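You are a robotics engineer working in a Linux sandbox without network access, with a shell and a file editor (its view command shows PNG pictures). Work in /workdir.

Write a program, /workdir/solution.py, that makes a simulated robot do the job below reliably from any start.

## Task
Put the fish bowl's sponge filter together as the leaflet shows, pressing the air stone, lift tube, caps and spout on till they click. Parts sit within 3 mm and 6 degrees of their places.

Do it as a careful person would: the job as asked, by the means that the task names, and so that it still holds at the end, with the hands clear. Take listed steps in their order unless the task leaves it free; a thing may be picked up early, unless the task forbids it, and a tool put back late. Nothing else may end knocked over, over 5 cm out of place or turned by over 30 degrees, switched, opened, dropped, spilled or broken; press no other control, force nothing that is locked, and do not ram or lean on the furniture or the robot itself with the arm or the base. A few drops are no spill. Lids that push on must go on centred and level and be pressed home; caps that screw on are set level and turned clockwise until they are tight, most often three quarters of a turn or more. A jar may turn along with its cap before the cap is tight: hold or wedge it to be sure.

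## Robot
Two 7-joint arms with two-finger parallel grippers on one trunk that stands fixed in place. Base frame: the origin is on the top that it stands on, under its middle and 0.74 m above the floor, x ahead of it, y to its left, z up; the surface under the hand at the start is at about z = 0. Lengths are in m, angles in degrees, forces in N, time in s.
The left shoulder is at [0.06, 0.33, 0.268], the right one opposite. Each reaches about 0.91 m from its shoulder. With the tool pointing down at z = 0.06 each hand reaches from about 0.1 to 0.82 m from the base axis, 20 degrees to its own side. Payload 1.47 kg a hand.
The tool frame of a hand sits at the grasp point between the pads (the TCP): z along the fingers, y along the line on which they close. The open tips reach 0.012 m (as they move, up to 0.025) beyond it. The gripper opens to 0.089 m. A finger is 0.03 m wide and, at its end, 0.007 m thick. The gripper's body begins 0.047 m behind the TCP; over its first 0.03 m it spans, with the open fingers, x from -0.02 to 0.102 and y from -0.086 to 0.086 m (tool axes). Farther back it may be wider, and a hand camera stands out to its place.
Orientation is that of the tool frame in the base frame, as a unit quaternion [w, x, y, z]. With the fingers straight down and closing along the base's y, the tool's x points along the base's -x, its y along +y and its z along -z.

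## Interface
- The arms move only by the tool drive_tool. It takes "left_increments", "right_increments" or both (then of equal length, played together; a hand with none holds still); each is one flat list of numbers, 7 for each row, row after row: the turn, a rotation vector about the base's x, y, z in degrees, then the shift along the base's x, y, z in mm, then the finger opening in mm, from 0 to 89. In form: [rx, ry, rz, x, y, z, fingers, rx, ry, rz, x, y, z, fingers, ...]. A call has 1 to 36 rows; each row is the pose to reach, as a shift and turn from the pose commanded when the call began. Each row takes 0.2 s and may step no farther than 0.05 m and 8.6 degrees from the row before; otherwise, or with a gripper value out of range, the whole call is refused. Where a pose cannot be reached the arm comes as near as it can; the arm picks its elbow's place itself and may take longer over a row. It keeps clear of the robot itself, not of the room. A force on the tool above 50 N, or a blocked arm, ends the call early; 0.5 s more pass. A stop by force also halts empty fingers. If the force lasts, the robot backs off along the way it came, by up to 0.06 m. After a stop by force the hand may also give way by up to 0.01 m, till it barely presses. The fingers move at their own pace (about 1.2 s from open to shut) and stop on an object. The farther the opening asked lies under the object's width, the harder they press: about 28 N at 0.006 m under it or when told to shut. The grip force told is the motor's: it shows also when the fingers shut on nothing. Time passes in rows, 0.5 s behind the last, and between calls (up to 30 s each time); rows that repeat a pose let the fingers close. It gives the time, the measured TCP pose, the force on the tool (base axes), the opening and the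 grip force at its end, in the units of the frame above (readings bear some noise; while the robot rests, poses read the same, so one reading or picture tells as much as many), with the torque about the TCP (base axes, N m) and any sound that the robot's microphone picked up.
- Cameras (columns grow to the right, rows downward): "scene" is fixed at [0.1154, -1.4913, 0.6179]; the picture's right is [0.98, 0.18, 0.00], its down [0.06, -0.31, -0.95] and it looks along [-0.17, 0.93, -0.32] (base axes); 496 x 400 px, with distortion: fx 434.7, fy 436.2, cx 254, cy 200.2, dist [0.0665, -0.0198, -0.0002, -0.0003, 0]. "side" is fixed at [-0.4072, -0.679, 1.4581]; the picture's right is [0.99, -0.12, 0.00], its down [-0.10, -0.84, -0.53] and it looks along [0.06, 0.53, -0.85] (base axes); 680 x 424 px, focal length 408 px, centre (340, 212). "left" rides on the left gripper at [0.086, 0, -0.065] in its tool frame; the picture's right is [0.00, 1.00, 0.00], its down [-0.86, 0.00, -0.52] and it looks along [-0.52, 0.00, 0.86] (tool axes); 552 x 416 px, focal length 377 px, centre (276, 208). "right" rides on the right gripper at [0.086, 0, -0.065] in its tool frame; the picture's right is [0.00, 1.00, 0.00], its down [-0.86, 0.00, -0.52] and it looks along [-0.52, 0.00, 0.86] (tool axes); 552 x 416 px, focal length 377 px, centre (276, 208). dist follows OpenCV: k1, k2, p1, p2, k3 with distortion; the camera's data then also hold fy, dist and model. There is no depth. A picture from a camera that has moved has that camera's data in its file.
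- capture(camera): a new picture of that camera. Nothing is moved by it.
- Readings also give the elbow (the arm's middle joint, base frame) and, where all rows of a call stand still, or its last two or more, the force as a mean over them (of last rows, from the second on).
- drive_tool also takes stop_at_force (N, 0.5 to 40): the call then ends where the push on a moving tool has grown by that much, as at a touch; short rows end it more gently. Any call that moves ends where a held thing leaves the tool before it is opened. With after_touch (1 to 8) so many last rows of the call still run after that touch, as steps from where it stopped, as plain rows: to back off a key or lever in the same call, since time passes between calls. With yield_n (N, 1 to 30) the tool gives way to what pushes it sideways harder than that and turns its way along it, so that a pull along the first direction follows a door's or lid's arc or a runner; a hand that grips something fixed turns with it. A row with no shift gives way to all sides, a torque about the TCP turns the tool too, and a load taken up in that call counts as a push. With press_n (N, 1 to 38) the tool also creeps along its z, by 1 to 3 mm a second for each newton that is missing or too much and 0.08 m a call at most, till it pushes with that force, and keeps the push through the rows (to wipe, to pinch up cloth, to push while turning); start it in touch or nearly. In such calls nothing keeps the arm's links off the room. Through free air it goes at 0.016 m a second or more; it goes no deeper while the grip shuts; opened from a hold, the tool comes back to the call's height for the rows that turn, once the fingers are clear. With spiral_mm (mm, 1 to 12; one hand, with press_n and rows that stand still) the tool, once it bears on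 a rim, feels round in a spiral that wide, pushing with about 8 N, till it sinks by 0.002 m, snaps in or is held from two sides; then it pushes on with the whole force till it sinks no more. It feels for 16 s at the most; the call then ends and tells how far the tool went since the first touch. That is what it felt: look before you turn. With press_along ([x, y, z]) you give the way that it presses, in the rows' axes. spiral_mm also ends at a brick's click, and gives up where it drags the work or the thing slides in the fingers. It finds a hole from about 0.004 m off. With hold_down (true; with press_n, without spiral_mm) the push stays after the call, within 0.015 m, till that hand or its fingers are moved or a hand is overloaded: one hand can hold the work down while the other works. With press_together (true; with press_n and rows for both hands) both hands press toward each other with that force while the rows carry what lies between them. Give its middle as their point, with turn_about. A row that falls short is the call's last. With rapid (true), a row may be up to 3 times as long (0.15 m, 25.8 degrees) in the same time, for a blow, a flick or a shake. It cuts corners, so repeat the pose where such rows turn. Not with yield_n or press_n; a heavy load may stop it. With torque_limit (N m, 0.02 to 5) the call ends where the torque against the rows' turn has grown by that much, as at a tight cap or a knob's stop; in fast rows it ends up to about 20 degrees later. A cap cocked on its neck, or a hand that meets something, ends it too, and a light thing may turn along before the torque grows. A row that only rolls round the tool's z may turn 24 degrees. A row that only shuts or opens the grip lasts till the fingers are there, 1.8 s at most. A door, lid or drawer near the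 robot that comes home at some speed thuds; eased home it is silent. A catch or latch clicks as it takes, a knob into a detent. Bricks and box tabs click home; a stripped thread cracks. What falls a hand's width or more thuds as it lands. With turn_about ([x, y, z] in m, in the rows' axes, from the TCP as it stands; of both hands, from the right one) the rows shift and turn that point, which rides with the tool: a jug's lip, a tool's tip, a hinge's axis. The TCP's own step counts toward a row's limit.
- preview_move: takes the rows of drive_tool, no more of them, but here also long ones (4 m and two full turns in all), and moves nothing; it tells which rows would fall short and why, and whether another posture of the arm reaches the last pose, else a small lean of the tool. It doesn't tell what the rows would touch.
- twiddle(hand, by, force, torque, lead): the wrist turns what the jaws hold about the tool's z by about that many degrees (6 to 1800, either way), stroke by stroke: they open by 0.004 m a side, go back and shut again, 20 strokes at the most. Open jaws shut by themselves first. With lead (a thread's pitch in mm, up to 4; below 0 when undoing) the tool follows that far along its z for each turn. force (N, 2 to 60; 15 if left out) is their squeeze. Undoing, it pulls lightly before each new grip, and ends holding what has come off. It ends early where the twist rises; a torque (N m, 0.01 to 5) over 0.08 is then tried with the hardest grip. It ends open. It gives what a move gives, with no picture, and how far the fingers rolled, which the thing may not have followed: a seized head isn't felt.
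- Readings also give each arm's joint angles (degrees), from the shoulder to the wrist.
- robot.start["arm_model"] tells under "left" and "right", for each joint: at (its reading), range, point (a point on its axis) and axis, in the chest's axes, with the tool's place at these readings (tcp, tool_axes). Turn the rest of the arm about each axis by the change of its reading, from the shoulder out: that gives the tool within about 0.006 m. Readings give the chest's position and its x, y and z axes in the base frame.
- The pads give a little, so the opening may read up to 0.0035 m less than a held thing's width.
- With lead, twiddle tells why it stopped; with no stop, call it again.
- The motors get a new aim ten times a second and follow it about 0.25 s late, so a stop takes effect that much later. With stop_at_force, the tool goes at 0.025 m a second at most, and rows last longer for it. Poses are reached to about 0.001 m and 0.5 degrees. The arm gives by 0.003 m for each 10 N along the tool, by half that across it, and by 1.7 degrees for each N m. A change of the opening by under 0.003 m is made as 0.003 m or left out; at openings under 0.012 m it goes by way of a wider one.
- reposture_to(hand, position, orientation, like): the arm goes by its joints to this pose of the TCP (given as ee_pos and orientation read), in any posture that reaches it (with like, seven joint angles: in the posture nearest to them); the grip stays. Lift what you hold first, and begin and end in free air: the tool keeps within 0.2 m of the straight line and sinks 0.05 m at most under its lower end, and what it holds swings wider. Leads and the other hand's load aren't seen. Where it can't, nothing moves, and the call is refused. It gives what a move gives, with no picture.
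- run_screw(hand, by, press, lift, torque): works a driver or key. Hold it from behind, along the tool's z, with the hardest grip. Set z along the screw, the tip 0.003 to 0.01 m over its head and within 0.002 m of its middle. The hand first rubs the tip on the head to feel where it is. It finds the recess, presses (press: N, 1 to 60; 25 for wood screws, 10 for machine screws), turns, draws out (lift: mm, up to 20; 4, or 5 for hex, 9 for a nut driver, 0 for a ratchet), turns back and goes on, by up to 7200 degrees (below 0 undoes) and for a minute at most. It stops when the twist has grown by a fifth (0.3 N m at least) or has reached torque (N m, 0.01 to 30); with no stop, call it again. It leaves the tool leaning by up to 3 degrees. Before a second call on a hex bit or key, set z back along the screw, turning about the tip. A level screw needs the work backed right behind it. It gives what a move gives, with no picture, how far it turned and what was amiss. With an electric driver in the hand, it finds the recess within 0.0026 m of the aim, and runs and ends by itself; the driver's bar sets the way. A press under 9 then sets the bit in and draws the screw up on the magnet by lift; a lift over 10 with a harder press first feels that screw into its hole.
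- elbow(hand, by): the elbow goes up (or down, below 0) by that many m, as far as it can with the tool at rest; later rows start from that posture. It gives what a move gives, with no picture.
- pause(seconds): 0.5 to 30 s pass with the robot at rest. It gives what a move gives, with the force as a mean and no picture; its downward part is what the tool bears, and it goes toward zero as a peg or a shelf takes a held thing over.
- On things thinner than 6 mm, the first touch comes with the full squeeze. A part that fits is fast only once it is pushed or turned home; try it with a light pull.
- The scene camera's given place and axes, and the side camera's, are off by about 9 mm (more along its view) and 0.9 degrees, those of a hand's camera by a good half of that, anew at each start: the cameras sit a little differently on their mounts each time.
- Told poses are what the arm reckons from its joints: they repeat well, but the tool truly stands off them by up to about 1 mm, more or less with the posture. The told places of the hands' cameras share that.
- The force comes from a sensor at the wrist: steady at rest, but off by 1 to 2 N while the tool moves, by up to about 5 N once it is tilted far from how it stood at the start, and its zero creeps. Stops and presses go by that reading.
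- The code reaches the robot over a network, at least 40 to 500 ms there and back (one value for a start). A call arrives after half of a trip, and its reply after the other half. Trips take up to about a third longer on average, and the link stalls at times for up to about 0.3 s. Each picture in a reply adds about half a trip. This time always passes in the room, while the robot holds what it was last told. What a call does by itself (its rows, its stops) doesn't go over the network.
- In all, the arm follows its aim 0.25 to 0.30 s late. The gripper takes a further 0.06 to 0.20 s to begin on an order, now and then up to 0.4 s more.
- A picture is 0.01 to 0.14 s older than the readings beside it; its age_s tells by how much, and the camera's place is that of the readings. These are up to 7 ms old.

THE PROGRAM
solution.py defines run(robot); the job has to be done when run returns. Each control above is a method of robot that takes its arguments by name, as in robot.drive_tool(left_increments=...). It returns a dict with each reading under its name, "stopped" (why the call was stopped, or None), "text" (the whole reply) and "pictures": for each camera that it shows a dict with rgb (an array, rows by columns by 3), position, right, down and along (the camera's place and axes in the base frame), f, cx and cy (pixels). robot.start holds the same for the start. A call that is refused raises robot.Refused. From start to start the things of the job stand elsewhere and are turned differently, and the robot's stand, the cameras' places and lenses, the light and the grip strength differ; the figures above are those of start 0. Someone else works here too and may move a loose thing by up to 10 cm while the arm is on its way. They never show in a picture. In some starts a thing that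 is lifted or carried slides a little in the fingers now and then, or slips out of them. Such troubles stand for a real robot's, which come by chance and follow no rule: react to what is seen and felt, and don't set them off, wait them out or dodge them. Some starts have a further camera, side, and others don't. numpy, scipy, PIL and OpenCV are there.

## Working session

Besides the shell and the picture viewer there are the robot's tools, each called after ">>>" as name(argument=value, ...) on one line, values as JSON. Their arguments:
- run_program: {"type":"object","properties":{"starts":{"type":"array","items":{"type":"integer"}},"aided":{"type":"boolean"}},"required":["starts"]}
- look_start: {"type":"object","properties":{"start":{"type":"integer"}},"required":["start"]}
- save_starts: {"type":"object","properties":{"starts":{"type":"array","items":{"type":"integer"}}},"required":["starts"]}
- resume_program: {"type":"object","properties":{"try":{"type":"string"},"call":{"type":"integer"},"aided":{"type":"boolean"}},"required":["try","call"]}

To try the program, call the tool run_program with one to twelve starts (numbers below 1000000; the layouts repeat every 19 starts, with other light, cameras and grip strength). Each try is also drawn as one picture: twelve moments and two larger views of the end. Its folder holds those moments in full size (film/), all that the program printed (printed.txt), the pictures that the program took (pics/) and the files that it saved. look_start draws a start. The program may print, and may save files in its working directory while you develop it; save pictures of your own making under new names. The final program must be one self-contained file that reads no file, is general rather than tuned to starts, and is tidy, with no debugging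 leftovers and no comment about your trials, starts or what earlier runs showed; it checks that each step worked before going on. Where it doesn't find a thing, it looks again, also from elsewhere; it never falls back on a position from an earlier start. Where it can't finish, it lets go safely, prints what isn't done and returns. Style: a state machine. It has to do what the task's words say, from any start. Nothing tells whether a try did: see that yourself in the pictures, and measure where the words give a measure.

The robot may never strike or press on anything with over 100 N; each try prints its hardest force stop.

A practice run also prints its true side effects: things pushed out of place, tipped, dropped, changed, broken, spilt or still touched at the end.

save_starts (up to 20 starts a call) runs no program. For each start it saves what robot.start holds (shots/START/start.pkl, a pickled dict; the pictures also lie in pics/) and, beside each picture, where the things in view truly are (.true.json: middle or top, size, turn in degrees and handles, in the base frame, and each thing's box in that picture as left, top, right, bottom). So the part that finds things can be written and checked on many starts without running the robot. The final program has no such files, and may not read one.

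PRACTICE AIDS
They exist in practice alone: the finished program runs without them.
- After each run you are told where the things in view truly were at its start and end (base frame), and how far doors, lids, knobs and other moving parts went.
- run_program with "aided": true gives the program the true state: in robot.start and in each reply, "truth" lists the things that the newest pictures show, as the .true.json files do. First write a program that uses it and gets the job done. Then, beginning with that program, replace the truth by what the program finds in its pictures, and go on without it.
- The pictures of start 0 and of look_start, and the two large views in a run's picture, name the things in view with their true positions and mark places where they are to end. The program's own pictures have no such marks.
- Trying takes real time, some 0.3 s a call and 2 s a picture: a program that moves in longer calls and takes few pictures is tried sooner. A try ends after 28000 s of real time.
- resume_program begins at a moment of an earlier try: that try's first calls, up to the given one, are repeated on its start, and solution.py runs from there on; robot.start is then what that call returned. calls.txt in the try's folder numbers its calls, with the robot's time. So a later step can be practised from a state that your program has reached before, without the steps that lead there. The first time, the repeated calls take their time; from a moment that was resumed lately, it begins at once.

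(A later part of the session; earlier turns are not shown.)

>>> run_program(starts=[173,174,175,176,177,178,179,180,181,182,183,184], aided=false)

```text
start 173: the program ran to its end; ended at 1303 s after 616 calls; force stops 0; side effects: none; picture: runs/050_start173/film.png
truly, at the start (base frame, m): strainer tube middle [0.315, 0.18, 0.055], turned -90.0 degrees; coarse filter sponge middle [0.17, 0.263, 0.025], turned 6.0 degrees; fine filter sponge middle [0.268, -0.197, 0.021], turned -113.0 degrees; strainer tube middle [0.255, 0.18, 0.055], turned -90.0 degrees; coarse filter sponge middle [0.13, 0.157, 0.02], turned 81.0 degrees; fine filter sponge middle [0.261, -0.043, 0.025], turned -23.0 degrees; air stone middle [0.189, -0.143, 0.014], turned 56.0 degrees; lift tube middle [0.315, -0.03, 0.058], turned -90.0 degrees; filter spout middle [0.188, 0.069, 0.023], turned 68.0 degrees; strainer cap middle [0.131, -0.027, 0.007], turned 120.0 degrees; strainer cap middle [0.362, 0.246, 0.016], turned -106.0 degrees; candle cup middle [0.34, 0.395, 0.026], turned -90.0 degrees; drip dish middle [0.35, 0.47, 0.016], turned -90.0 degrees; filter leaflet middle [0.495, 0.071, 0.133], turned -90.0 degrees; candle cup middle [0.26, 0.395, 0.026], turned -90.0 degrees; drip dish middle [0.265, 0.47, 0.016], turned -90.0 degrees
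truly, at the end (base frame, m): strainer tube middle [0.279, 0.043, 0.061], turned 18.0 degrees; coarse filter sponge middle [0.279, 0.042, 0.051], turned -57.0 degrees; fine filter sponge middle [0.279, 0.043, 0.082], turned -43.0 degrees; strainer tube middle [0.279, 0.111, 0.061], turned -178.0 degrees; coarse filter sponge middle [0.279, 0.111, 0.051], turned -166.0 degrees; fine filter sponge middle [0.279, 0.111, 0.082], turned 114.0 degrees; lift tube middle [0.279, 0.077, 0.082], turned -15.0 degrees; filter spout middle [0.271, 0.077, 0.137], turned -90.0 degrees; strainer cap middle [0.279, 0.043, 0.105], turned 31.0 degrees; strainer cap middle [0.279, 0.111, 0.105], turned 149.0 degrees; pink candle middle [0.17, 0.638, 0.059], turned -90.0 degrees; crystal ball middle [0.18, 0.88, 0.028], turned -90.0 degrees; crystal ball middle [0.26, 0.88, 0.028], turned -90.0 degrees; green candle middle [0.17, 0.593, 0.059], turned -90.0 degrees; candle holder base middle [0.3, 0.675, 0.105], turned -90.0 degrees; dark green work board middle [0.26, 0.675, 0.005], turned -90.0 degrees
air stone fitted
lift tube fitted
strainer tube fitted
strainer tube fitted
coarse sponge fitted
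coarse sponge fitted
fine sponge fitted
align: the left arm was stopped on its way
recover: the fine sponge is no longer between the fingers
fine sponge fitted
cap fitted
cap fitted
spout fitted
the filter is put together

start 174: the program ran to its end; ended at 812 s after 476 calls; force stops 0; side effects: none; picture: runs/050_start174/film.png
truly, at the start (base frame, m): strainer tube middle [0.315, 0.08, 0.055], turned -90.0 degrees; coarse filter sponge middle [0.356, 0.241, 0.025], turned -101.0 degrees; fine filter sponge middle [0.309, -0.307, 0.02], turned 136.0 degrees; strainer tube middle [0.255, 0.08, 0.055], turned -90.0 degrees; coarse filter sponge middle [0.197, 0.184, 0.025], turned -101.0 degrees; fine filter sponge middle [0.13, -0.056, 0.02], turned -142.0 degrees; air stone middle [0.264, -0.234, 0.014], turned 9.0 degrees; lift tube middle [0.315, -0.13, 0.058], turned -90.0 degrees; filter spout middle [0.24, -0.131, 0.023], turned -111.0 degrees; strainer cap middle [0.13, 0.018, 0.007], turned -55.0 degrees; strainer cap middle [0.18, -0.163, 0.016], turned -167.0 degrees; filter leaflet middle [0.5, -0.072, 0.133], turned -88.0 degrees; filter foot middle [0.286, -0.025, 0.028], turned -90.0 degrees; beige work board middle [0.26, -0.025, 0.014], turned -90.0 degrees; candle cup middle [0.34, 0.295, 0.026], turned -90.0 degrees; candle cup middle [0.26, 0.295, 0.026], turned -90.0 degrees
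truly, at the end (base frame, m): strainer tube middle [0.28, -0.059, 0.061], turned -15.0 degrees; coarse filter sponge middle [0.28, -0.058, 0.051], turned -84.0 degrees; fine filter sponge middle [0.28, -0.058, 0.082], turned 120.0 degrees; strainer tube middle [0.28, 0.01, 0.061], turned 45.0 degrees; coarse filter sponge middle [0.28, 0.01, 0.051], turned -40.0 degrees; fine filter sponge middle [0.28, 0.01, 0.082], turned -51.0 degrees; lift tube middle [0.28, -0.025, 0.082], turned 93.0 degrees; filter spout middle [0.272, -0.025, 0.137], turned -92.0 degrees; strainer cap middle [0.28, 0.01, 0.105], turned -145.0 degrees; strainer cap middle [0.28, -0.059, 0.105], turned -49.0 degrees; crystal ball middle [0.18, 0.78, 0.028], turned -90.0 degrees; crystal ball middle [0.26, 0.78, 0.028], turned -90.0 degrees; crystal ball middle [0.34, 0.78, 0.028], turned -90.0 degrees; pink candle middle [0.17, 0.538, 0.059], turned -90.0 degrees; green candle middle [0.17, 0.493, 0.059], turned -90.0 degrees; candle holder base middle [0.3, 0.575, 0.105], turned -90.0 degrees
air stone fitted
lift tube fitted
strainer tube fitted
strainer tube fitted
coarse sponge fitted
coarse sponge fitted
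fine sponge fitted
fine sponge fitted
cap fitted
cap fitted
spout fitted
the filter is put together

start 175: the program ran to its end; ended at 1015 s after 557 calls; force stops 0; side effects: none; picture: runs/050_start175/film.png
truly, at the start (base frame, m): strainer tube middle [0.315, 0.18, 0.055], turned -90.0 degrees; coarse filter sponge middle [0.333, 0.301, 0.025], turned -151.0 degrees; fine filter sponge middle [0.326, -0.104, 0.025], turned -109.0 degrees; strainer tube middle [0.255, 0.18, 0.055], turned -90.0 degrees; coarse filter sponge middle [0.218, 0.282, 0.025], turned 111.0 degrees; fine filter sponge middle [0.22, -0.152, 0.025], turned -38.0 degrees; air stone middle [0.162, -0.072, 0.014], turned -11.0 degrees; lift tube middle [0.315, -0.03, 0.058], turned -90.0 degrees; filter spout middle [0.128, -0.045, 0.011], turned -79.0 degrees; strainer cap middle [0.171, 0.166, 0.016], turned -112.0 degrees; strainer cap middle [0.145, 0.113, 0.013], turned -171.0 degrees; filter leaflet middle [0.5, 0.131, 0.133], turned -88.0 degrees; candle cup middle [0.34, 0.395, 0.026], turned -90.0 degrees; filter foot middle [0.286, 0.075, 0.028], turned -90.0 degrees; candle cup middle [0.26, 0.395, 0.026], turned -90.0 degrees; drip dish middle [0.35, 0.47, 0.016], turned -90.0 degrees
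truly, at the end (base frame, m): coarse filter sponge middle [0.281, 0.044, 0.051], turned -150.0 degrees; fine filter sponge middle [0.282, 0.111, 0.082], turned 13.0 degrees; strainer tube middle [0.282, 0.111, 0.061], turned -178.0 degrees; coarse filter sponge middle [0.282, 0.111, 0.051], turned -117.0 degrees; fine filter sponge middle [0.281, 0.044, 0.082], turned -167.0 degrees; lift tube middle [0.281, 0.077, 0.082], turned 86.0 degrees; filter spout middle [0.273, 0.077, 0.137], turned -91.0 degrees; strainer cap middle [0.282, 0.111, 0.105], turned 118.0 degrees; strainer cap middle [0.281, 0.043, 0.105], turned -168.0 degrees; pink candle middle [0.17, 0.638, 0.059], turned -90.0 degrees; crystal ball middle [0.18, 0.88, 0.028], turned -90.0 degrees; crystal ball middle [0.26, 0.88, 0.028], turned -90.0 degrees; green candle middle [0.17, 0.593, 0.059], turned -90.0 degrees; candle holder base middle [0.3, 0.675, 0.105], turned -90.0 degrees; dark green work board middle [0.26, 0.675, 0.005], turned -90.0 degrees; cream candle middle [0.17, 0.548, 0.059], turned -90.0 degrees
air stone fitted
lift tube fitted
strainer tube fitted
strainer tube fitted
coarse sponge fitted
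coarse sponge fitted
fine sponge fitted
fine sponge fitted
cap fitted
cap fitted
spout fitted
the filter is put together

start 176: the program ran to its end; ended at 927 s after 530 calls; force stops 0; side effects: none; picture: runs/050_start176/film.png
truly, at the start (base frame, m): strainer tube middle [0.365, 0.13, 0.055], turned -90.0 degrees; coarse filter sponge middle [0.369, 0.198, 0.025], turned 91.0 degrees; fine filter sponge middle [0.418, -0.254, 0.02], turned 49.0 degrees; strainer tube middle [0.305, 0.13, 0.055], turned -90.0 degrees; coarse filter sponge middle [0.246, 0.283, 0.025], turned -9.0 degrees; fine filter sponge middle [0.182, -0.092, 0.02], turned -132.0 degrees; air stone middle [0.301, -0.209, 0.014], turned -139.0 degrees; lift tube middle [0.365, -0.08, 0.058], turned -90.0 degrees; filter spout middle [0.242, -0.01, 0.023], turned 127.0 degrees; strainer cap middle [0.218, 0.142, 0.016], turned -179.0 degrees; strainer cap middle [0.4, 0.297, 0.012], turned 63.0 degrees; filter leaflet middle [0.552, 0.01, 0.133], turned -91.0 degrees; filter foot middle [0.336, 0.025, 0.028], turned -90.0 degrees; candle cup middle [0.39, 0.345, 0.026], turned -90.0 degrees; beige work board middle [0.31, 0.025, 0.014], turned -90.0 degrees; candle cup middle [0.31, 0.345, 0.026], turned -90.0 degrees
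truly, at the end (base frame, m): strainer tube middle [0.331, -0.009, 0.061], turned -12.0 degrees; coarse filter sponge middle [0.33, 0.059, 0.051], turned 104.0 degrees; fine filter sponge middle [0.331, -0.008, 0.082], turned -97.0 degrees; strainer tube middle [0.33, 0.059, 0.061], turned 28.0 degrees; coarse filter sponge middle [0.33, -0.008, 0.051], turned -11.0 degrees; fine filter sponge middle [0.33, 0.059, 0.082], turned -22.0 degrees; air stone middle [0.33, 0.025, 0.052], turned -89.0 degrees; lift tube middle [0.33, 0.025, 0.082], turned 88.0 degrees; filter spout middle [0.322, 0.025, 0.137], turned -89.0 degrees; strainer cap middle [0.33, 0.059, 0.105], turned 76.0 degrees; strainer cap middle [0.331, -0.009, 0.105], turned 91.0 degrees; crystal ball middle [0.23, 0.83, 0.028], turned -90.0 degrees; pink candle middle [0.22, 0.588, 0.059], turned -90.0 degrees; crystal ball middle [0.31, 0.83, 0.028], turned -90.0 degrees; spool spacer middle [0.22, 0.65, 0.016], turned -90.0 degrees; green candle middle [0.22, 0.543, 0.059], turned -90.0 degrees
air stone fitted
lift tube fitted
strainer tube fitted
strainer tube fitted
coarse sponge fitted
coarse sponge fitted
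fine sponge fitted
fine sponge fitted
cap fitted
cap fitted
spout fitted
the filter is put together

start 177: the program ran to its end; ended at 971 s after 533 calls; force stops 0; side effects: none; picture: runs/050_start177/film.png
truly, at the start (base frame, m): strainer tube middle [0.415, 0.13, 0.055], turned -90.0 degrees; coarse filter sponge middle [0.382, 0.283, 0.025], turned 142.0 degrees; fine filter sponge middle [0.484, -0.245, 0.02], turned -44.0 degrees; strainer tube middle [0.355, 0.13, 0.055], turned -90.0 degrees; coarse filter sponge middle [0.272, 0.223, 0.025], turned 162.0 degrees; fine filter sponge middle [0.23, 0.121, 0.02], turned -151.0 degrees; air stone middle [0.257, -0.252, 0.005], turned 91.0 degrees; lift tube middle [0.415, -0.08, 0.058], turned -90.0 degrees; filter spout middle [0.302, 0.001, 0.023], turned -165.0 degrees; strainer cap middle [0.267, 0.29, 0.013], turned 169.0 degrees; strainer cap middle [0.462, 0.163, 0.016], turned 40.0 degrees; candle cup middle [0.44, 0.345, 0.026], turned -90.0 degrees; candle cup middle [0.36, 0.345, 0.026], turned -90.0 degrees; candle cup middle [0.28, 0.345, 0.026], turned -90.0 degrees; filter leaflet middle [0.604, 0.048, 0.133], turned -87.0 degrees; filter foot middle [0.386, 0.025, 0.028], turned -90.0 degrees
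truly, at the end (base frame, m): strainer tube middle [0.38, -0.009, 0.061], turned 8.0 degrees; coarse filter sponge middle [0.38, -0.008, 0.051], turned 118.0 degrees; fine filter sponge middle [0.38, -0.008, 0.082], turned 76.0 degrees; strainer tube middle [0.38, 0.059, 0.061], turned 178.0 degrees; coarse filter sponge middle [0.38, 0.06, 0.051], turned 70.0 degrees; fine filter sponge middle [0.38, 0.06, 0.082], turned -55.0 degrees; air stone middle [0.38, 0.025, 0.052], turned 120.0 degrees; lift tube middle [0.38, 0.025, 0.082], turned 15.0 degrees; filter spout middle [0.372, 0.025, 0.137], turned -90.0 degrees; strainer cap middle [0.38, -0.009, 0.105], turned 167.0 degrees; crystal ball middle [0.28, 0.83, 0.028], turned -90.0 degrees; pink candle middle [0.27, 0.588, 0.059], turned -90.0 degrees; crystal ball middle [0.36, 0.83, 0.028], turned -90.0 degrees; green candle middle [0.27, 0.543, 0.059], turned -90.0 degrees; candle block middle [0.27, 0.543, 0.022], turned -90.0 degrees; cream candle middle [0.27, 0.498, 0.059], turned -90.0 degrees
align: the right arm was stopped on its way
recover: the air stone is no longer between the fingers
air stone fitted
lift tube fitted
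strainer tube fitted
strainer tube fitted
coarse sponge fitted
coarse sponge fitted
fine sponge fitted
fine sponge fitted
cap fitted
cap fitted
spout fitted
the filter is put together

start 178: the program ran to its end; ended at 1223 s after 644 calls; force stops 0; side effects: none; picture: runs/050_start178/film.png
truly, at the start (base frame, m): strainer tube middle [0.415, 0.23, 0.055], turned -90.0 degrees; coarse filter sponge middle [0.227, 0.361, 0.02], turned 95.0 degrees; fine filter sponge middle [0.369, -0.131, 0.025], turned -118.0 degrees; strainer tube middle [0.355, 0.23, 0.055], turned -90.0 degrees; coarse filter sponge middle [0.369, 0.35, 0.025], turned 95.0 degrees; fine filter sponge middle [0.231, 0.191, 0.02], turned 26.0 degrees; air stone middle [0.485, 0.283, 0.005], turned -65.0 degrees; lift tube middle [0.415, 0.02, 0.058], turned -90.0 degrees; filter spout middle [0.219, -0.093, 0.011], turned -92.0 degrees; strainer cap middle [0.3, 0.107, 0.016], turned 86.0 degrees; strainer cap middle [0.468, 0.35, 0.016], turned -158.0 degrees; filter leaflet middle [0.595, 0.125, 0.133], turned -90.0 degrees; candle cup middle [0.36, 0.445, 0.026], turned -90.0 degrees; filter foot middle [0.386, 0.125, 0.028], turned -90.0 degrees; candle cup middle [0.44, 0.445, 0.026], turned -90.0 degrees; candle cup middle [0.28, 0.445, 0.026], turned -90.0 degrees
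truly, at the end (base frame, m): strainer tube middle [0.38, 0.092, 0.061], turned -169.0 degrees; coarse filter sponge middle [0.38, 0.092, 0.051], turned 67.0 degrees; fine filter sponge middle [0.38, 0.092, 0.082], turned -120.0 degrees; strainer tube middle [0.38, 0.159, 0.061], turned 177.0 degrees; coarse filter sponge middle [0.38, 0.16, 0.051], turned -9.0 degrees; fine filter sponge middle [0.38, 0.16, 0.082], turned 118.0 degrees; lift tube middle [0.38, 0.126, 0.082], turned 75.0 degrees; filter spout middle [0.371, 0.126, 0.137], turned -91.0 degrees; strainer cap middle [0.38, 0.159, 0.105], turned 0.0 degrees; strainer cap middle [0.38, 0.092, 0.105], turned 150.0 degrees; cream candle middle [0.27, 0.598, 0.059], turned -90.0 degrees; crystal ball middle [0.28, 0.93, 0.028], turned -90.0 degrees; candle block middle [0.27, 0.643, 0.022], turned -90.0 degrees; dark green work board middle [0.36, 0.725, 0.005], turned -90.0 degrees; crystal ball middle [0.36, 0.93, 0.028], turned -90.0 degrees; candle holder base middle [0.4, 0.725, 0.105], turned -90.0 degrees
air stone fitted
lift tube fitted
strainer tube fitted
strainer tube fitted
coarse sponge fitted
coarse sponge fitted
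fine sponge fitted
fine sponge fitted
cap fitted
cap fitted
spout fitted
the filter is put together

start 179: the program ran to its end; ended at 1035 s after 615 calls; force stops 0; side effects: none; picture: runs/050_start179/film.png
truly, at the start (base frame, m): strainer tube middle [0.415, 0.13, 0.055], turned -90.0 degrees; coarse filter sponge middle [0.305, -0.033, 0.025], turned -8.0 degrees; fine filter sponge middle [0.453, -0.133, 0.025], turned 51.0 degrees; strainer tube middle [0.355, 0.13, 0.055], turned -90.0 degrees; coarse filter sponge middle [0.379, 0.195, 0.025], turned -36.0 degrees; fine filter sponge middle [0.253, -0.196, 0.025], turned 129.0 degrees; air stone middle [0.231, 0.018, 0.005], turned -50.0 degrees; lift tube middle [0.415, -0.08, 0.058], turned -90.0 degrees; filter spout middle [0.366, -0.26, 0.011], turned 45.0 degrees; strainer cap middle [0.262, 0.069, 0.016], turned 19.0 degrees; strainer cap middle [0.243, 0.149, 0.013], turned -113.0 degrees; filter leaflet middle [0.603, 0.022, 0.133], turned -88.0 degrees; filter foot middle [0.386, 0.025, 0.028], turned -90.0 degrees; candle cup middle [0.44, 0.345, 0.026], turned -90.0 degrees; candle cup middle [0.36, 0.345, 0.026], turned -90.0 degrees; beige work board middle [0.36, 0.025, 0.014], turned -90.0 degrees
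truly, at the end (base frame, m): strainer tube middle [0.381, -0.01, 0.061], turned 134.0 degrees; coarse filter sponge middle [0.38, 0.058, 0.051], turned -152.0 degrees; fine filter sponge middle [0.38, 0.058, 0.082], turned -56.0 degrees; strainer tube middle [0.381, 0.058, 0.061], turned 172.0 degrees; coarse filter sponge middle [0.381, -0.01, 0.051], turned -154.0 degrees; fine filter sponge middle [0.381, -0.011, 0.082], turned -54.0 degrees; air stone middle [0.381, 0.023, 0.052], turned -134.0 degrees; lift tube middle [0.381, 0.023, 0.082], turned 90.0 degrees; filter spout middle [0.372, 0.023, 0.137], turned -90.0 degrees; strainer cap middle [0.381, 0.058, 0.105], turned 30.0 degrees; strainer cap middle [0.381, -0.01, 0.105], turned 137.0 degrees; crystal ball middle [0.28, 0.83, 0.028], turned -90.0 degrees; pink candle middle [0.27, 0.588, 0.059], turned -90.0 degrees; crystal ball middle [0.36, 0.83, 0.028], turned -90.0 degrees; green candle middle [0.27, 0.543, 0.059], turned -90.0 degrees; candle block middle [0.27, 0.543, 0.022], turned -90.0 degrees
air stone fitted
lift tube fitted
strainer tube fitted
strainer tube fitted
coarse sponge fitted
coarse sponge fitted
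fine sponge fitted
fine sponge fitted
cap fitted
cap fitted
align: the right arm was stopped on its way
recover: the spout is no longer between the fingers
spout fitted
the filter is put together

start 180: the program ran to its end; ended at 899 s after 541 calls; force stops 0; side effects: none; picture: runs/050_start180/film.png
truly, at the start (base frame, m): strainer tube middle [0.365, 0.18, 0.055], turned -90.0 degrees; coarse filter sponge middle [0.257, 0.301, 0.025], turned 148.0 degrees; fine filter sponge middle [0.409, -0.255, 0.016], turned 178.0 degrees; strainer tube middle [0.305, 0.18, 0.055], turned -90.0 degrees; coarse filter sponge middle [0.219, 0.091, 0.025], turned -124.0 degrees; fine filter sponge middle [0.297, -0.201, 0.021], turned 157.0 degrees; lift tube middle [0.365, -0.03, 0.058], turned -90.0 degrees; filter spout middle [0.18, -0.02, 0.014], turned -17.0 degrees; strainer cap middle [0.246, 0.03, 0.016], turned -8.0 degrees; strainer cap middle [0.182, -0.1, 0.007], turned 18.0 degrees; filter leaflet middle [0.544, 0.063, 0.133], turned -93.0 degrees; filter foot middle [0.336, 0.075, 0.028], turned -90.0 degrees; beige work board middle [0.31, 0.075, 0.014], turned -90.0 degrees; candle cup middle [0.39, 0.395, 0.026], turned -90.0 degrees; candle cup middle [0.31, 0.395, 0.026], turned -90.0 degrees; candle cup middle [0.23, 0.395, 0.026], turned -90.0 degrees
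truly, at the end (base frame, m): strainer tube middle [0.329, 0.042, 0.061], turned 163.0 degrees; coarse filter sponge middle [0.33, 0.041, 0.051], turned 120.0 degrees; fine filter sponge middle [0.329, 0.041, 0.082], turned 74.0 degrees; strainer tube middle [0.329, 0.109, 0.061], turned -174.0 degrees; coarse filter sponge middle [0.329, 0.11, 0.051], turned 179.0 degrees; fine filter sponge middle [0.329, 0.11, 0.082], turned 16.0 degrees; lift tube middle [0.329, 0.076, 0.082], turned 104.0 degrees; filter spout middle [0.321, 0.076, 0.137], turned -91.0 degrees; strainer cap middle [0.329, 0.109, 0.105], turned 23.0 degrees; strainer cap middle [0.329, 0.042, 0.105], turned 48.0 degrees; dark green work board middle [0.31, 0.675, 0.005], turned -90.0 degrees; candle holder base middle [0.35, 0.675, 0.105], turned -90.0 degrees; crystal ball middle [0.39, 0.88, 0.028], turned -90.0 degrees
air stone fitted
lift tube fitted
strainer tube fitted
strainer tube fitted
coarse sponge fitted
coarse sponge fitted
fine sponge fitted
inspect: the fine sponge is not where it was seen
fine sponge fitted
cap fitted
cap fitted
spout fitted
the filter is put together

start 181: the program ran to its end; ended at 899 s after 548 calls; force stops 0; side effects: none; picture: runs/050_start181/film.png
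truly, at the start (base frame, m): strainer tube middle [0.365, 0.13, 0.055], turned -90.0 degrees; coarse filter sponge middle [0.188, -0.007, 0.021], turned 26.0 degrees; fine filter sponge middle [0.347, -0.249, 0.021], turned -127.0 degrees; strainer tube middle [0.305, 0.13, 0.055], turned -90.0 degrees; coarse filter sponge middle [0.213, 0.225, 0.025], turned -123.0 degrees; fine filter sponge middle [0.189, -0.195, 0.022], turned -45.0 degrees; air stone middle [0.403, 0.245, 0.014], turned 2.0 degrees; lift tube middle [0.365, -0.08, 0.058], turned -90.0 degrees; filter spout middle [0.303, -0.141, 0.023], turned -13.0 degrees; strainer cap middle [0.336, 0.276, 0.016], turned -4.0 degrees; strainer cap middle [0.228, -0.086, 0.016], turned 162.0 degrees; filter leaflet middle [0.547, 0.018, 0.133], turned -87.0 degrees; filter foot middle [0.336, 0.025, 0.028], turned -90.0 degrees; beige work board middle [0.31, 0.025, 0.014], turned -90.0 degrees; candle cup middle [0.39, 0.345, 0.026], turned -90.0 degrees; candle cup middle [0.31, 0.345, 0.026], turned -90.0 degrees
truly, at the end (base frame, m): strainer tube middle [0.33, -0.009, 0.061], turned 1.0 degrees; coarse filter sponge middle [0.33, 0.06, 0.051], turned 93.0 degrees; fine filter sponge middle [0.329, -0.009, 0.082], turned -135.0 degrees; strainer tube middle [0.33, 0.059, 0.061], turned 179.0 degrees; coarse filter sponge middle [0.33, -0.009, 0.051], turned -135.0 degrees; fine filter sponge middle [0.33, 0.059, 0.082], turned -8.0 degrees; lift tube middle [0.33, 0.025, 0.082], turned 78.0 degrees; filter spout middle [0.321, 0.025, 0.137], turned -89.0 degrees; strainer cap middle [0.33, -0.009, 0.105], turned -17.0 degrees; strainer cap middle [0.33, 0.059, 0.105], turned 60.0 degrees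; crystal ball middle [0.23, 0.83, 0.028], turned -90.0 degrees; crystal ball middle [0.31, 0.83, 0.028], turned -90.0 degrees; pink candle middle [0.22, 0.588, 0.059], turned -90.0 degrees; spool spacer middle [0.22, 0.65, 0.016], turned -90.0 degrees; green candle middle [0.22, 0.543, 0.059], turned -90.0 degrees; crystal ball middle [0.39, 0.83, 0.028], turned -90.0 degrees
air stone fitted
lift tube fitted
strainer tube fitted
strainer tube fitted
coarse sponge fitted
coarse sponge fitted
fine sponge fitted
fine sponge fitted
cap fitted
cap fitted
spout fitted
the filter is put together

start 182: the program ran to its end; ended at 929 s after 525 calls; force stops 0; side effects: none; picture: runs/050_start182/film.png
truly, at the start (base frame, m): strainer tube middle [0.365, 0.13, 0.055], turned -90.0 degrees; coarse filter sponge middle [0.342, 0.249, 0.025], turned 89.0 degrees; fine filter sponge middle [0.405, -0.216, 0.025], turned 159.0 degrees; strainer tube middle [0.305, 0.13, 0.055], turned -90.0 degrees; coarse filter sponge middle [0.203, 0.204, 0.025], turned -7.0 degrees; fine filter sponge middle [0.238, -0.146, 0.025], turned 51.0 degrees; air stone middle [0.36, 0.191, 0.014], turned -22.0 degrees; lift tube middle [0.365, -0.08, 0.058], turned -90.0 degrees; filter spout middle [0.227, -0.249, 0.014], turned -143.0 degrees; strainer cap middle [0.307, -0.166, 0.016], turned 46.0 degrees; strainer cap middle [0.291, 0.251, 0.016], turned 1.0 degrees; candle cup middle [0.39, 0.345, 0.026], turned -90.0 degrees; candle cup middle [0.31, 0.345, 0.026], turned -90.0 degrees; drip dish middle [0.4, 0.42, 0.016], turned -90.0 degrees; drip dish middle [0.315, 0.42, 0.016], turned -90.0 degrees; candle cup middle [0.23, 0.345, 0.026], turned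 -90.0 degrees
truly, at the end (base frame, m): strainer tube middle [0.33, -0.008, 0.061], turned -16.0 degrees; coarse filter sponge middle [0.331, 0.061, 0.051], turned 73.0 degrees; fine filter sponge middle [0.329, -0.008, 0.082], turned 58.0 degrees; coarse filter sponge middle [0.329, -0.008, 0.051], turned -68.0 degrees; fine filter sponge middle [0.331, 0.061, 0.082], turned -58.0 degrees; lift tube middle [0.33, 0.026, 0.082], turned 89.0 degrees; filter spout middle [0.322, 0.026, 0.137], turned -91.0 degrees; strainer cap middle [0.33, -0.008, 0.105], turned -60.0 degrees; strainer cap middle [0.331, 0.06, 0.105], turned -120.0 degrees; crystal ball middle [0.23, 0.83, 0.028], turned -90.0 degrees; pink candle middle [0.22, 0.588, 0.059], turned -90.0 degrees; crystal ball middle [0.31, 0.83, 0.028], turned -90.0 degrees; green candle middle [0.22, 0.543, 0.059], turned -90.0 degrees; crystal ball middle [0.39, 0.83, 0.028], turned -90.0 degrees; dark green work board middle [0.31, 0.625, 0.005], turned -90.0 degrees; candle block middle [0.22, 0.543, 0.022], turned -90.0 degrees
air stone fitted
lift tube fitted
strainer tube fitted
strainer tube fitted
coarse sponge fitted
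coarse sponge fitted
fine sponge fitted
fine sponge fitted
cap fitted
cap fitted
spout fitted
the filter is put together

start 183: the program ran to its end; ended at 870 s after 517 calls; force stops 0; side effects: none; picture: runs/050_start183/film.png
truly, at the start (base frame, m): strainer tube middle [0.415, 0.08, 0.055], turned -90.0 degrees; coarse filter sponge middle [0.278, 0.129, 0.025], turned -93.0 degrees; fine filter sponge middle [0.511, -0.288, 0.016], turned 47.0 degrees; strainer tube middle [0.355, 0.08, 0.055], turned -90.0 degrees; coarse filter sponge middle [0.308, 0.197, 0.025], turned -109.0 degrees; fine filter sponge middle [0.293, -0.217, 0.025], turned -151.0 degrees; air stone middle [0.256, -0.002, 0.014], turned 21.0 degrees; lift tube middle [0.415, -0.13, 0.058], turned -90.0 degrees; filter spout middle [0.229, -0.106, 0.014], turned -40.0 degrees; strainer cap middle [0.423, 0.241, 0.013], turned 104.0 degrees; strainer cap middle [0.243, 0.2, 0.012], turned -120.0 degrees; filter foot middle [0.386, -0.025, 0.028], turned -90.0 degrees; filter leaflet middle [0.59, -0.011, 0.133], turned -88.0 degrees; candle cup middle [0.36, 0.295, 0.026], turned -90.0 degrees; candle cup middle [0.28, 0.295, 0.026], turned -90.0 degrees; beige work board middle [0.36, -0.025, 0.014], turned -90.0 degrees
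truly, at the end (base frame, m): strainer tube middle [0.382, -0.056, 0.061], turned 172.0 degrees; coarse filter sponge middle [0.382, 0.011, 0.051], turned -172.0 degrees; fine filter sponge middle [0.382, -0.055, 0.082], turned -118.0 degrees; strainer tube middle [0.381, 0.012, 0.061], turned 176.0 degrees; coarse filter sponge middle [0.382, -0.055, 0.051], turned 2.0 degrees; fine filter sponge middle [0.382, 0.011, 0.082], turned 104.0 degrees; lift tube middle [0.381, -0.022, 0.082], turned 15.0 degrees; filter spout middle [0.373, -0.022, 0.137], turned -90.0 degrees; strainer cap middle [0.381, 0.012, 0.105], turned 90.0 degrees; strainer cap middle [0.382, -0.056, 0.105], turned 162.0 degrees; crystal ball middle [0.28, 0.78, 0.028], turned -90.0 degrees; crystal ball middle [0.36, 0.78, 0.028], turned -90.0 degrees; pink candle middle [0.27, 0.538, 0.059], turned -90.0 degrees; green candle middle [0.27, 0.493, 0.059], turned -90.0 degrees; crystal ball middle [0.44, 0.78, 0.028], turned -90.0 degrees
air stone fitted
lift tube fitted
strainer tube fitted
strainer tube fitted
coarse sponge fitted
coarse sponge fitted
fine sponge fitted
fine sponge fitted
cap fitted
cap fitted
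spout fitted
the filter is put together

start 184: the program ran to its end; ended at 906 s after 544 calls; force stops 0; side effects: none; picture: runs/050_start184/film.png
truly, at the start (base frame, m): strainer tube middle [0.365, 0.23, 0.055], turned -90.0 degrees; coarse filter sponge middle [0.343, 0.366, 0.025], turned 167.0 degrees; fine filter sponge middle [0.373, -0.19, 0.016], turned 17.0 degrees; strainer tube middle [0.305, 0.23, 0.055], turned -90.0 degrees; coarse filter sponge middle [0.27, 0.304, 0.025], turned -22.0 degrees; fine filter sponge middle [0.279, -0.143, 0.022], turned 105.0 degrees; air stone middle [0.188, -0.12, 0.005], turned 178.0 degrees; lift tube middle [0.365, 0.02, 0.058], turned -90.0 degrees; filter spout middle [0.226, 0.04, 0.023], turned 10.0 degrees; strainer cap middle [0.243, 0.11, 0.016], turned 163.0 degrees; strainer cap middle [0.215, 0.212, 0.016], turned -46.0 degrees; filter leaflet middle [0.536, 0.106, 0.133], turned -89.0 degrees; filter foot middle [0.336, 0.125, 0.028], turned -90.0 degrees; beige work board middle [0.31, 0.125, 0.014], turned -90.0 degrees; candle cup middle [0.31, 0.445, 0.026], turned -90.0 degrees; candle cup middle [0.39, 0.445, 0.026], turned -90.0 degrees
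truly, at the end (base frame, m): strainer tube middle [0.329, 0.091, 0.061], turned 165.0 degrees; coarse filter sponge middle [0.329, 0.092, 0.051], turned -116.0 degrees; fine filter sponge middle [0.329, 0.092, 0.082], turned -89.0 degrees; strainer tube middle [0.328, 0.159, 0.061], turned -178.0 degrees; coarse filter sponge middle [0.328, 0.159, 0.051], turned 98.0 degrees; fine filter sponge middle [0.328, 0.159, 0.082], turned -55.0 degrees; lift tube middle [0.329, 0.125, 0.082], turned -150.0 degrees; filter spout middle [0.32, 0.125, 0.137], turned -88.0 degrees; strainer cap middle [0.328, 0.159, 0.105], turned 90.0 degrees; strainer cap middle [0.329, 0.091, 0.105], turned -30.0 degrees; pink candle middle [0.22, 0.688, 0.059], turned -90.0 degrees; green candle middle [0.22, 0.643, 0.059], turned -90.0 degrees; cream candle middle [0.22, 0.598, 0.059], turned -90.0 degrees; crystal ball middle [0.23, 0.93, 0.028], turned -90.0 degrees; candle block middle [0.22, 0.643, 0.022], turned -90.0 degrees; dark green work board middle [0.31, 0.725, 0.005], turned -90.0 degrees
air stone fitted
lift tube fitted
strainer tube fitted
strainer tube fitted
coarse sponge fitted
coarse sponge fitted
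fine sponge fitted
fine sponge fitted
cap fitted
cap fitted
spout fitted
the filter is put together
```

```bash
cd /workdir && OMP_NUM_THREADS=1 python3 dev/end.py 050; cmp solution.py /tmp/final_049.py && echo same; cat runs/049_start*/printed.txt runs/050_start*/printed.txt | grep -v -E "fitted$" | sort | uniq -c
```

```text
same
      4 align: the left arm was stopped on its way
      2 align: the right arm was stopped on its way
      1 inspect: the cap is not where it was seen
      1 inspect: the fine sponge is not where it was seen
      1 pick: the cap is no longer under the hand
      3 pick: the coarse sponge is no longer under the hand
      1 pick: the spout is no longer under the hand
      1 recover: the air stone is no longer between the fingers
      1 recover: the coarse sponge is no longer between the fingers
      2 recover: the fine sponge is no longer between the fingers
      2 recover: the spout is no longer between the fingers
     24 the filter is put together
```

View /tmp/end.png

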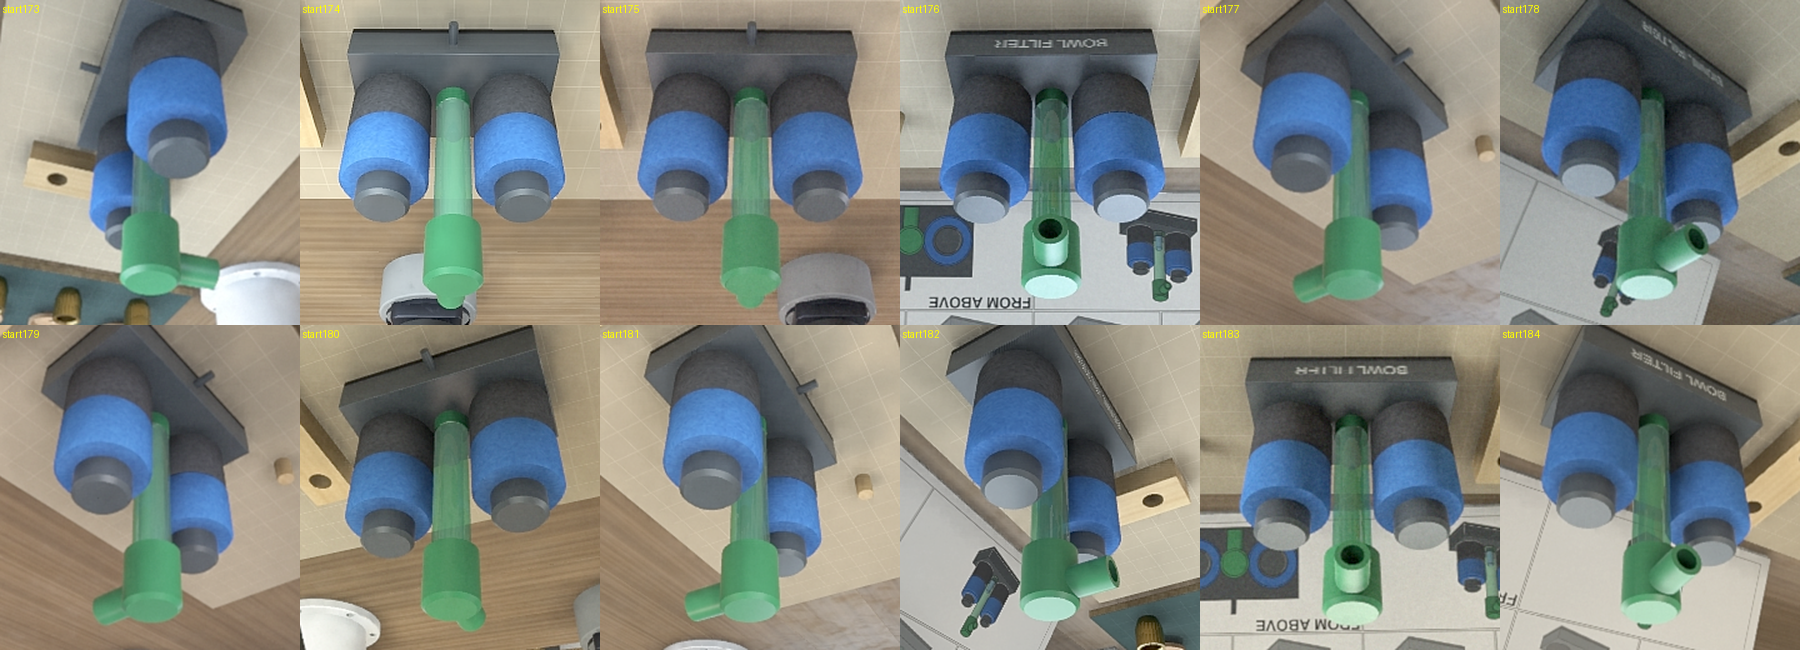

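```bash
cd /workdir && cmp solution.py runs/050_start184/solution.py && cmp solution.py runs/049_start161/solution.py && echo "identical to the tested file"; sed -n 1,30p solution.py; echo ...; grep -n -E "^(import|from) " solution.py; grep -n -i -E "\bopen\(|imread|imwrite|np\.(load|save)|truth|aided|practice|earlier run|TODO|FIXME" solution.py; grep -n "print(" solution.py; tail -25 solution.py
```

```text
identical to the tested file
"""Puts the fish bowl's sponge filter together, as a state machine.

The hand cameras find the parts by colour and measure them by their outlines. Each part is
gripped, stood up or laid anew where its lie needs that, led onto its seat by feel, pressed till
it clicks and then checked in a picture. Lengths are in metres and angles in degrees; the sizes
of shapes are written in millimetres.
"""
import itertools
from dataclasses import dataclass, field, replace
from enum import Enum, auto
from functools import cached_property, lru_cache

import cv2
import numpy as np
from scipy.spatial import ConvexHull
from scipy.spatial.transform import Rotation

MM = 0.001
X, Y, Z = np.eye(3)
TOOL_DOWN = np.diag([-1.0, 1.0, -1.0])


class Trouble(Exception):
    """A step did not go as planned."""


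class NoWay(Trouble):
    """An arm can't get to a pose; it has touched nothing."""


...
8:import itertools
9:from dataclasses import dataclass, field, replace
10:from enum import Enum, auto
11:from functools import cached_property, lru_cache
13:import cv2
14:import numpy as np
15:from scipy.spatial import ConvexHull
16:from scipy.spatial.transform import Rotation
1881:                print(f"{state.name.lower()}: {trouble}")
2477:        print(f"{seat.kind.name} fitted")
2535:        print("; ".join(self.flaws) or "the filter is put together")
2595:                print(trouble)
2596:        print("not done:", ", ".join(kind.name for kind in self.wanted()) or "the last check")
        hand = self.hand

        def put_away():
            self.plan_to_put_away()
            self.set_down()

        def lower_here():
            hand.sink(hand.pose.p[2], 0.0, 3)
            self.let_go()
            self.withdraw(0.06)

        for step in (put_away, lower_here, None):
            try:
                if step is None:
                    self.go(hand.parking)
                elif hand.load is not None:
                    step()
            except Exception as trouble:
                print(trouble)
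        print("not done:", ", ".join(kind.name for kind in self.wanted()) or "the last check")
        return State.DONE


def run(robot):
    Job(robot).run()
```

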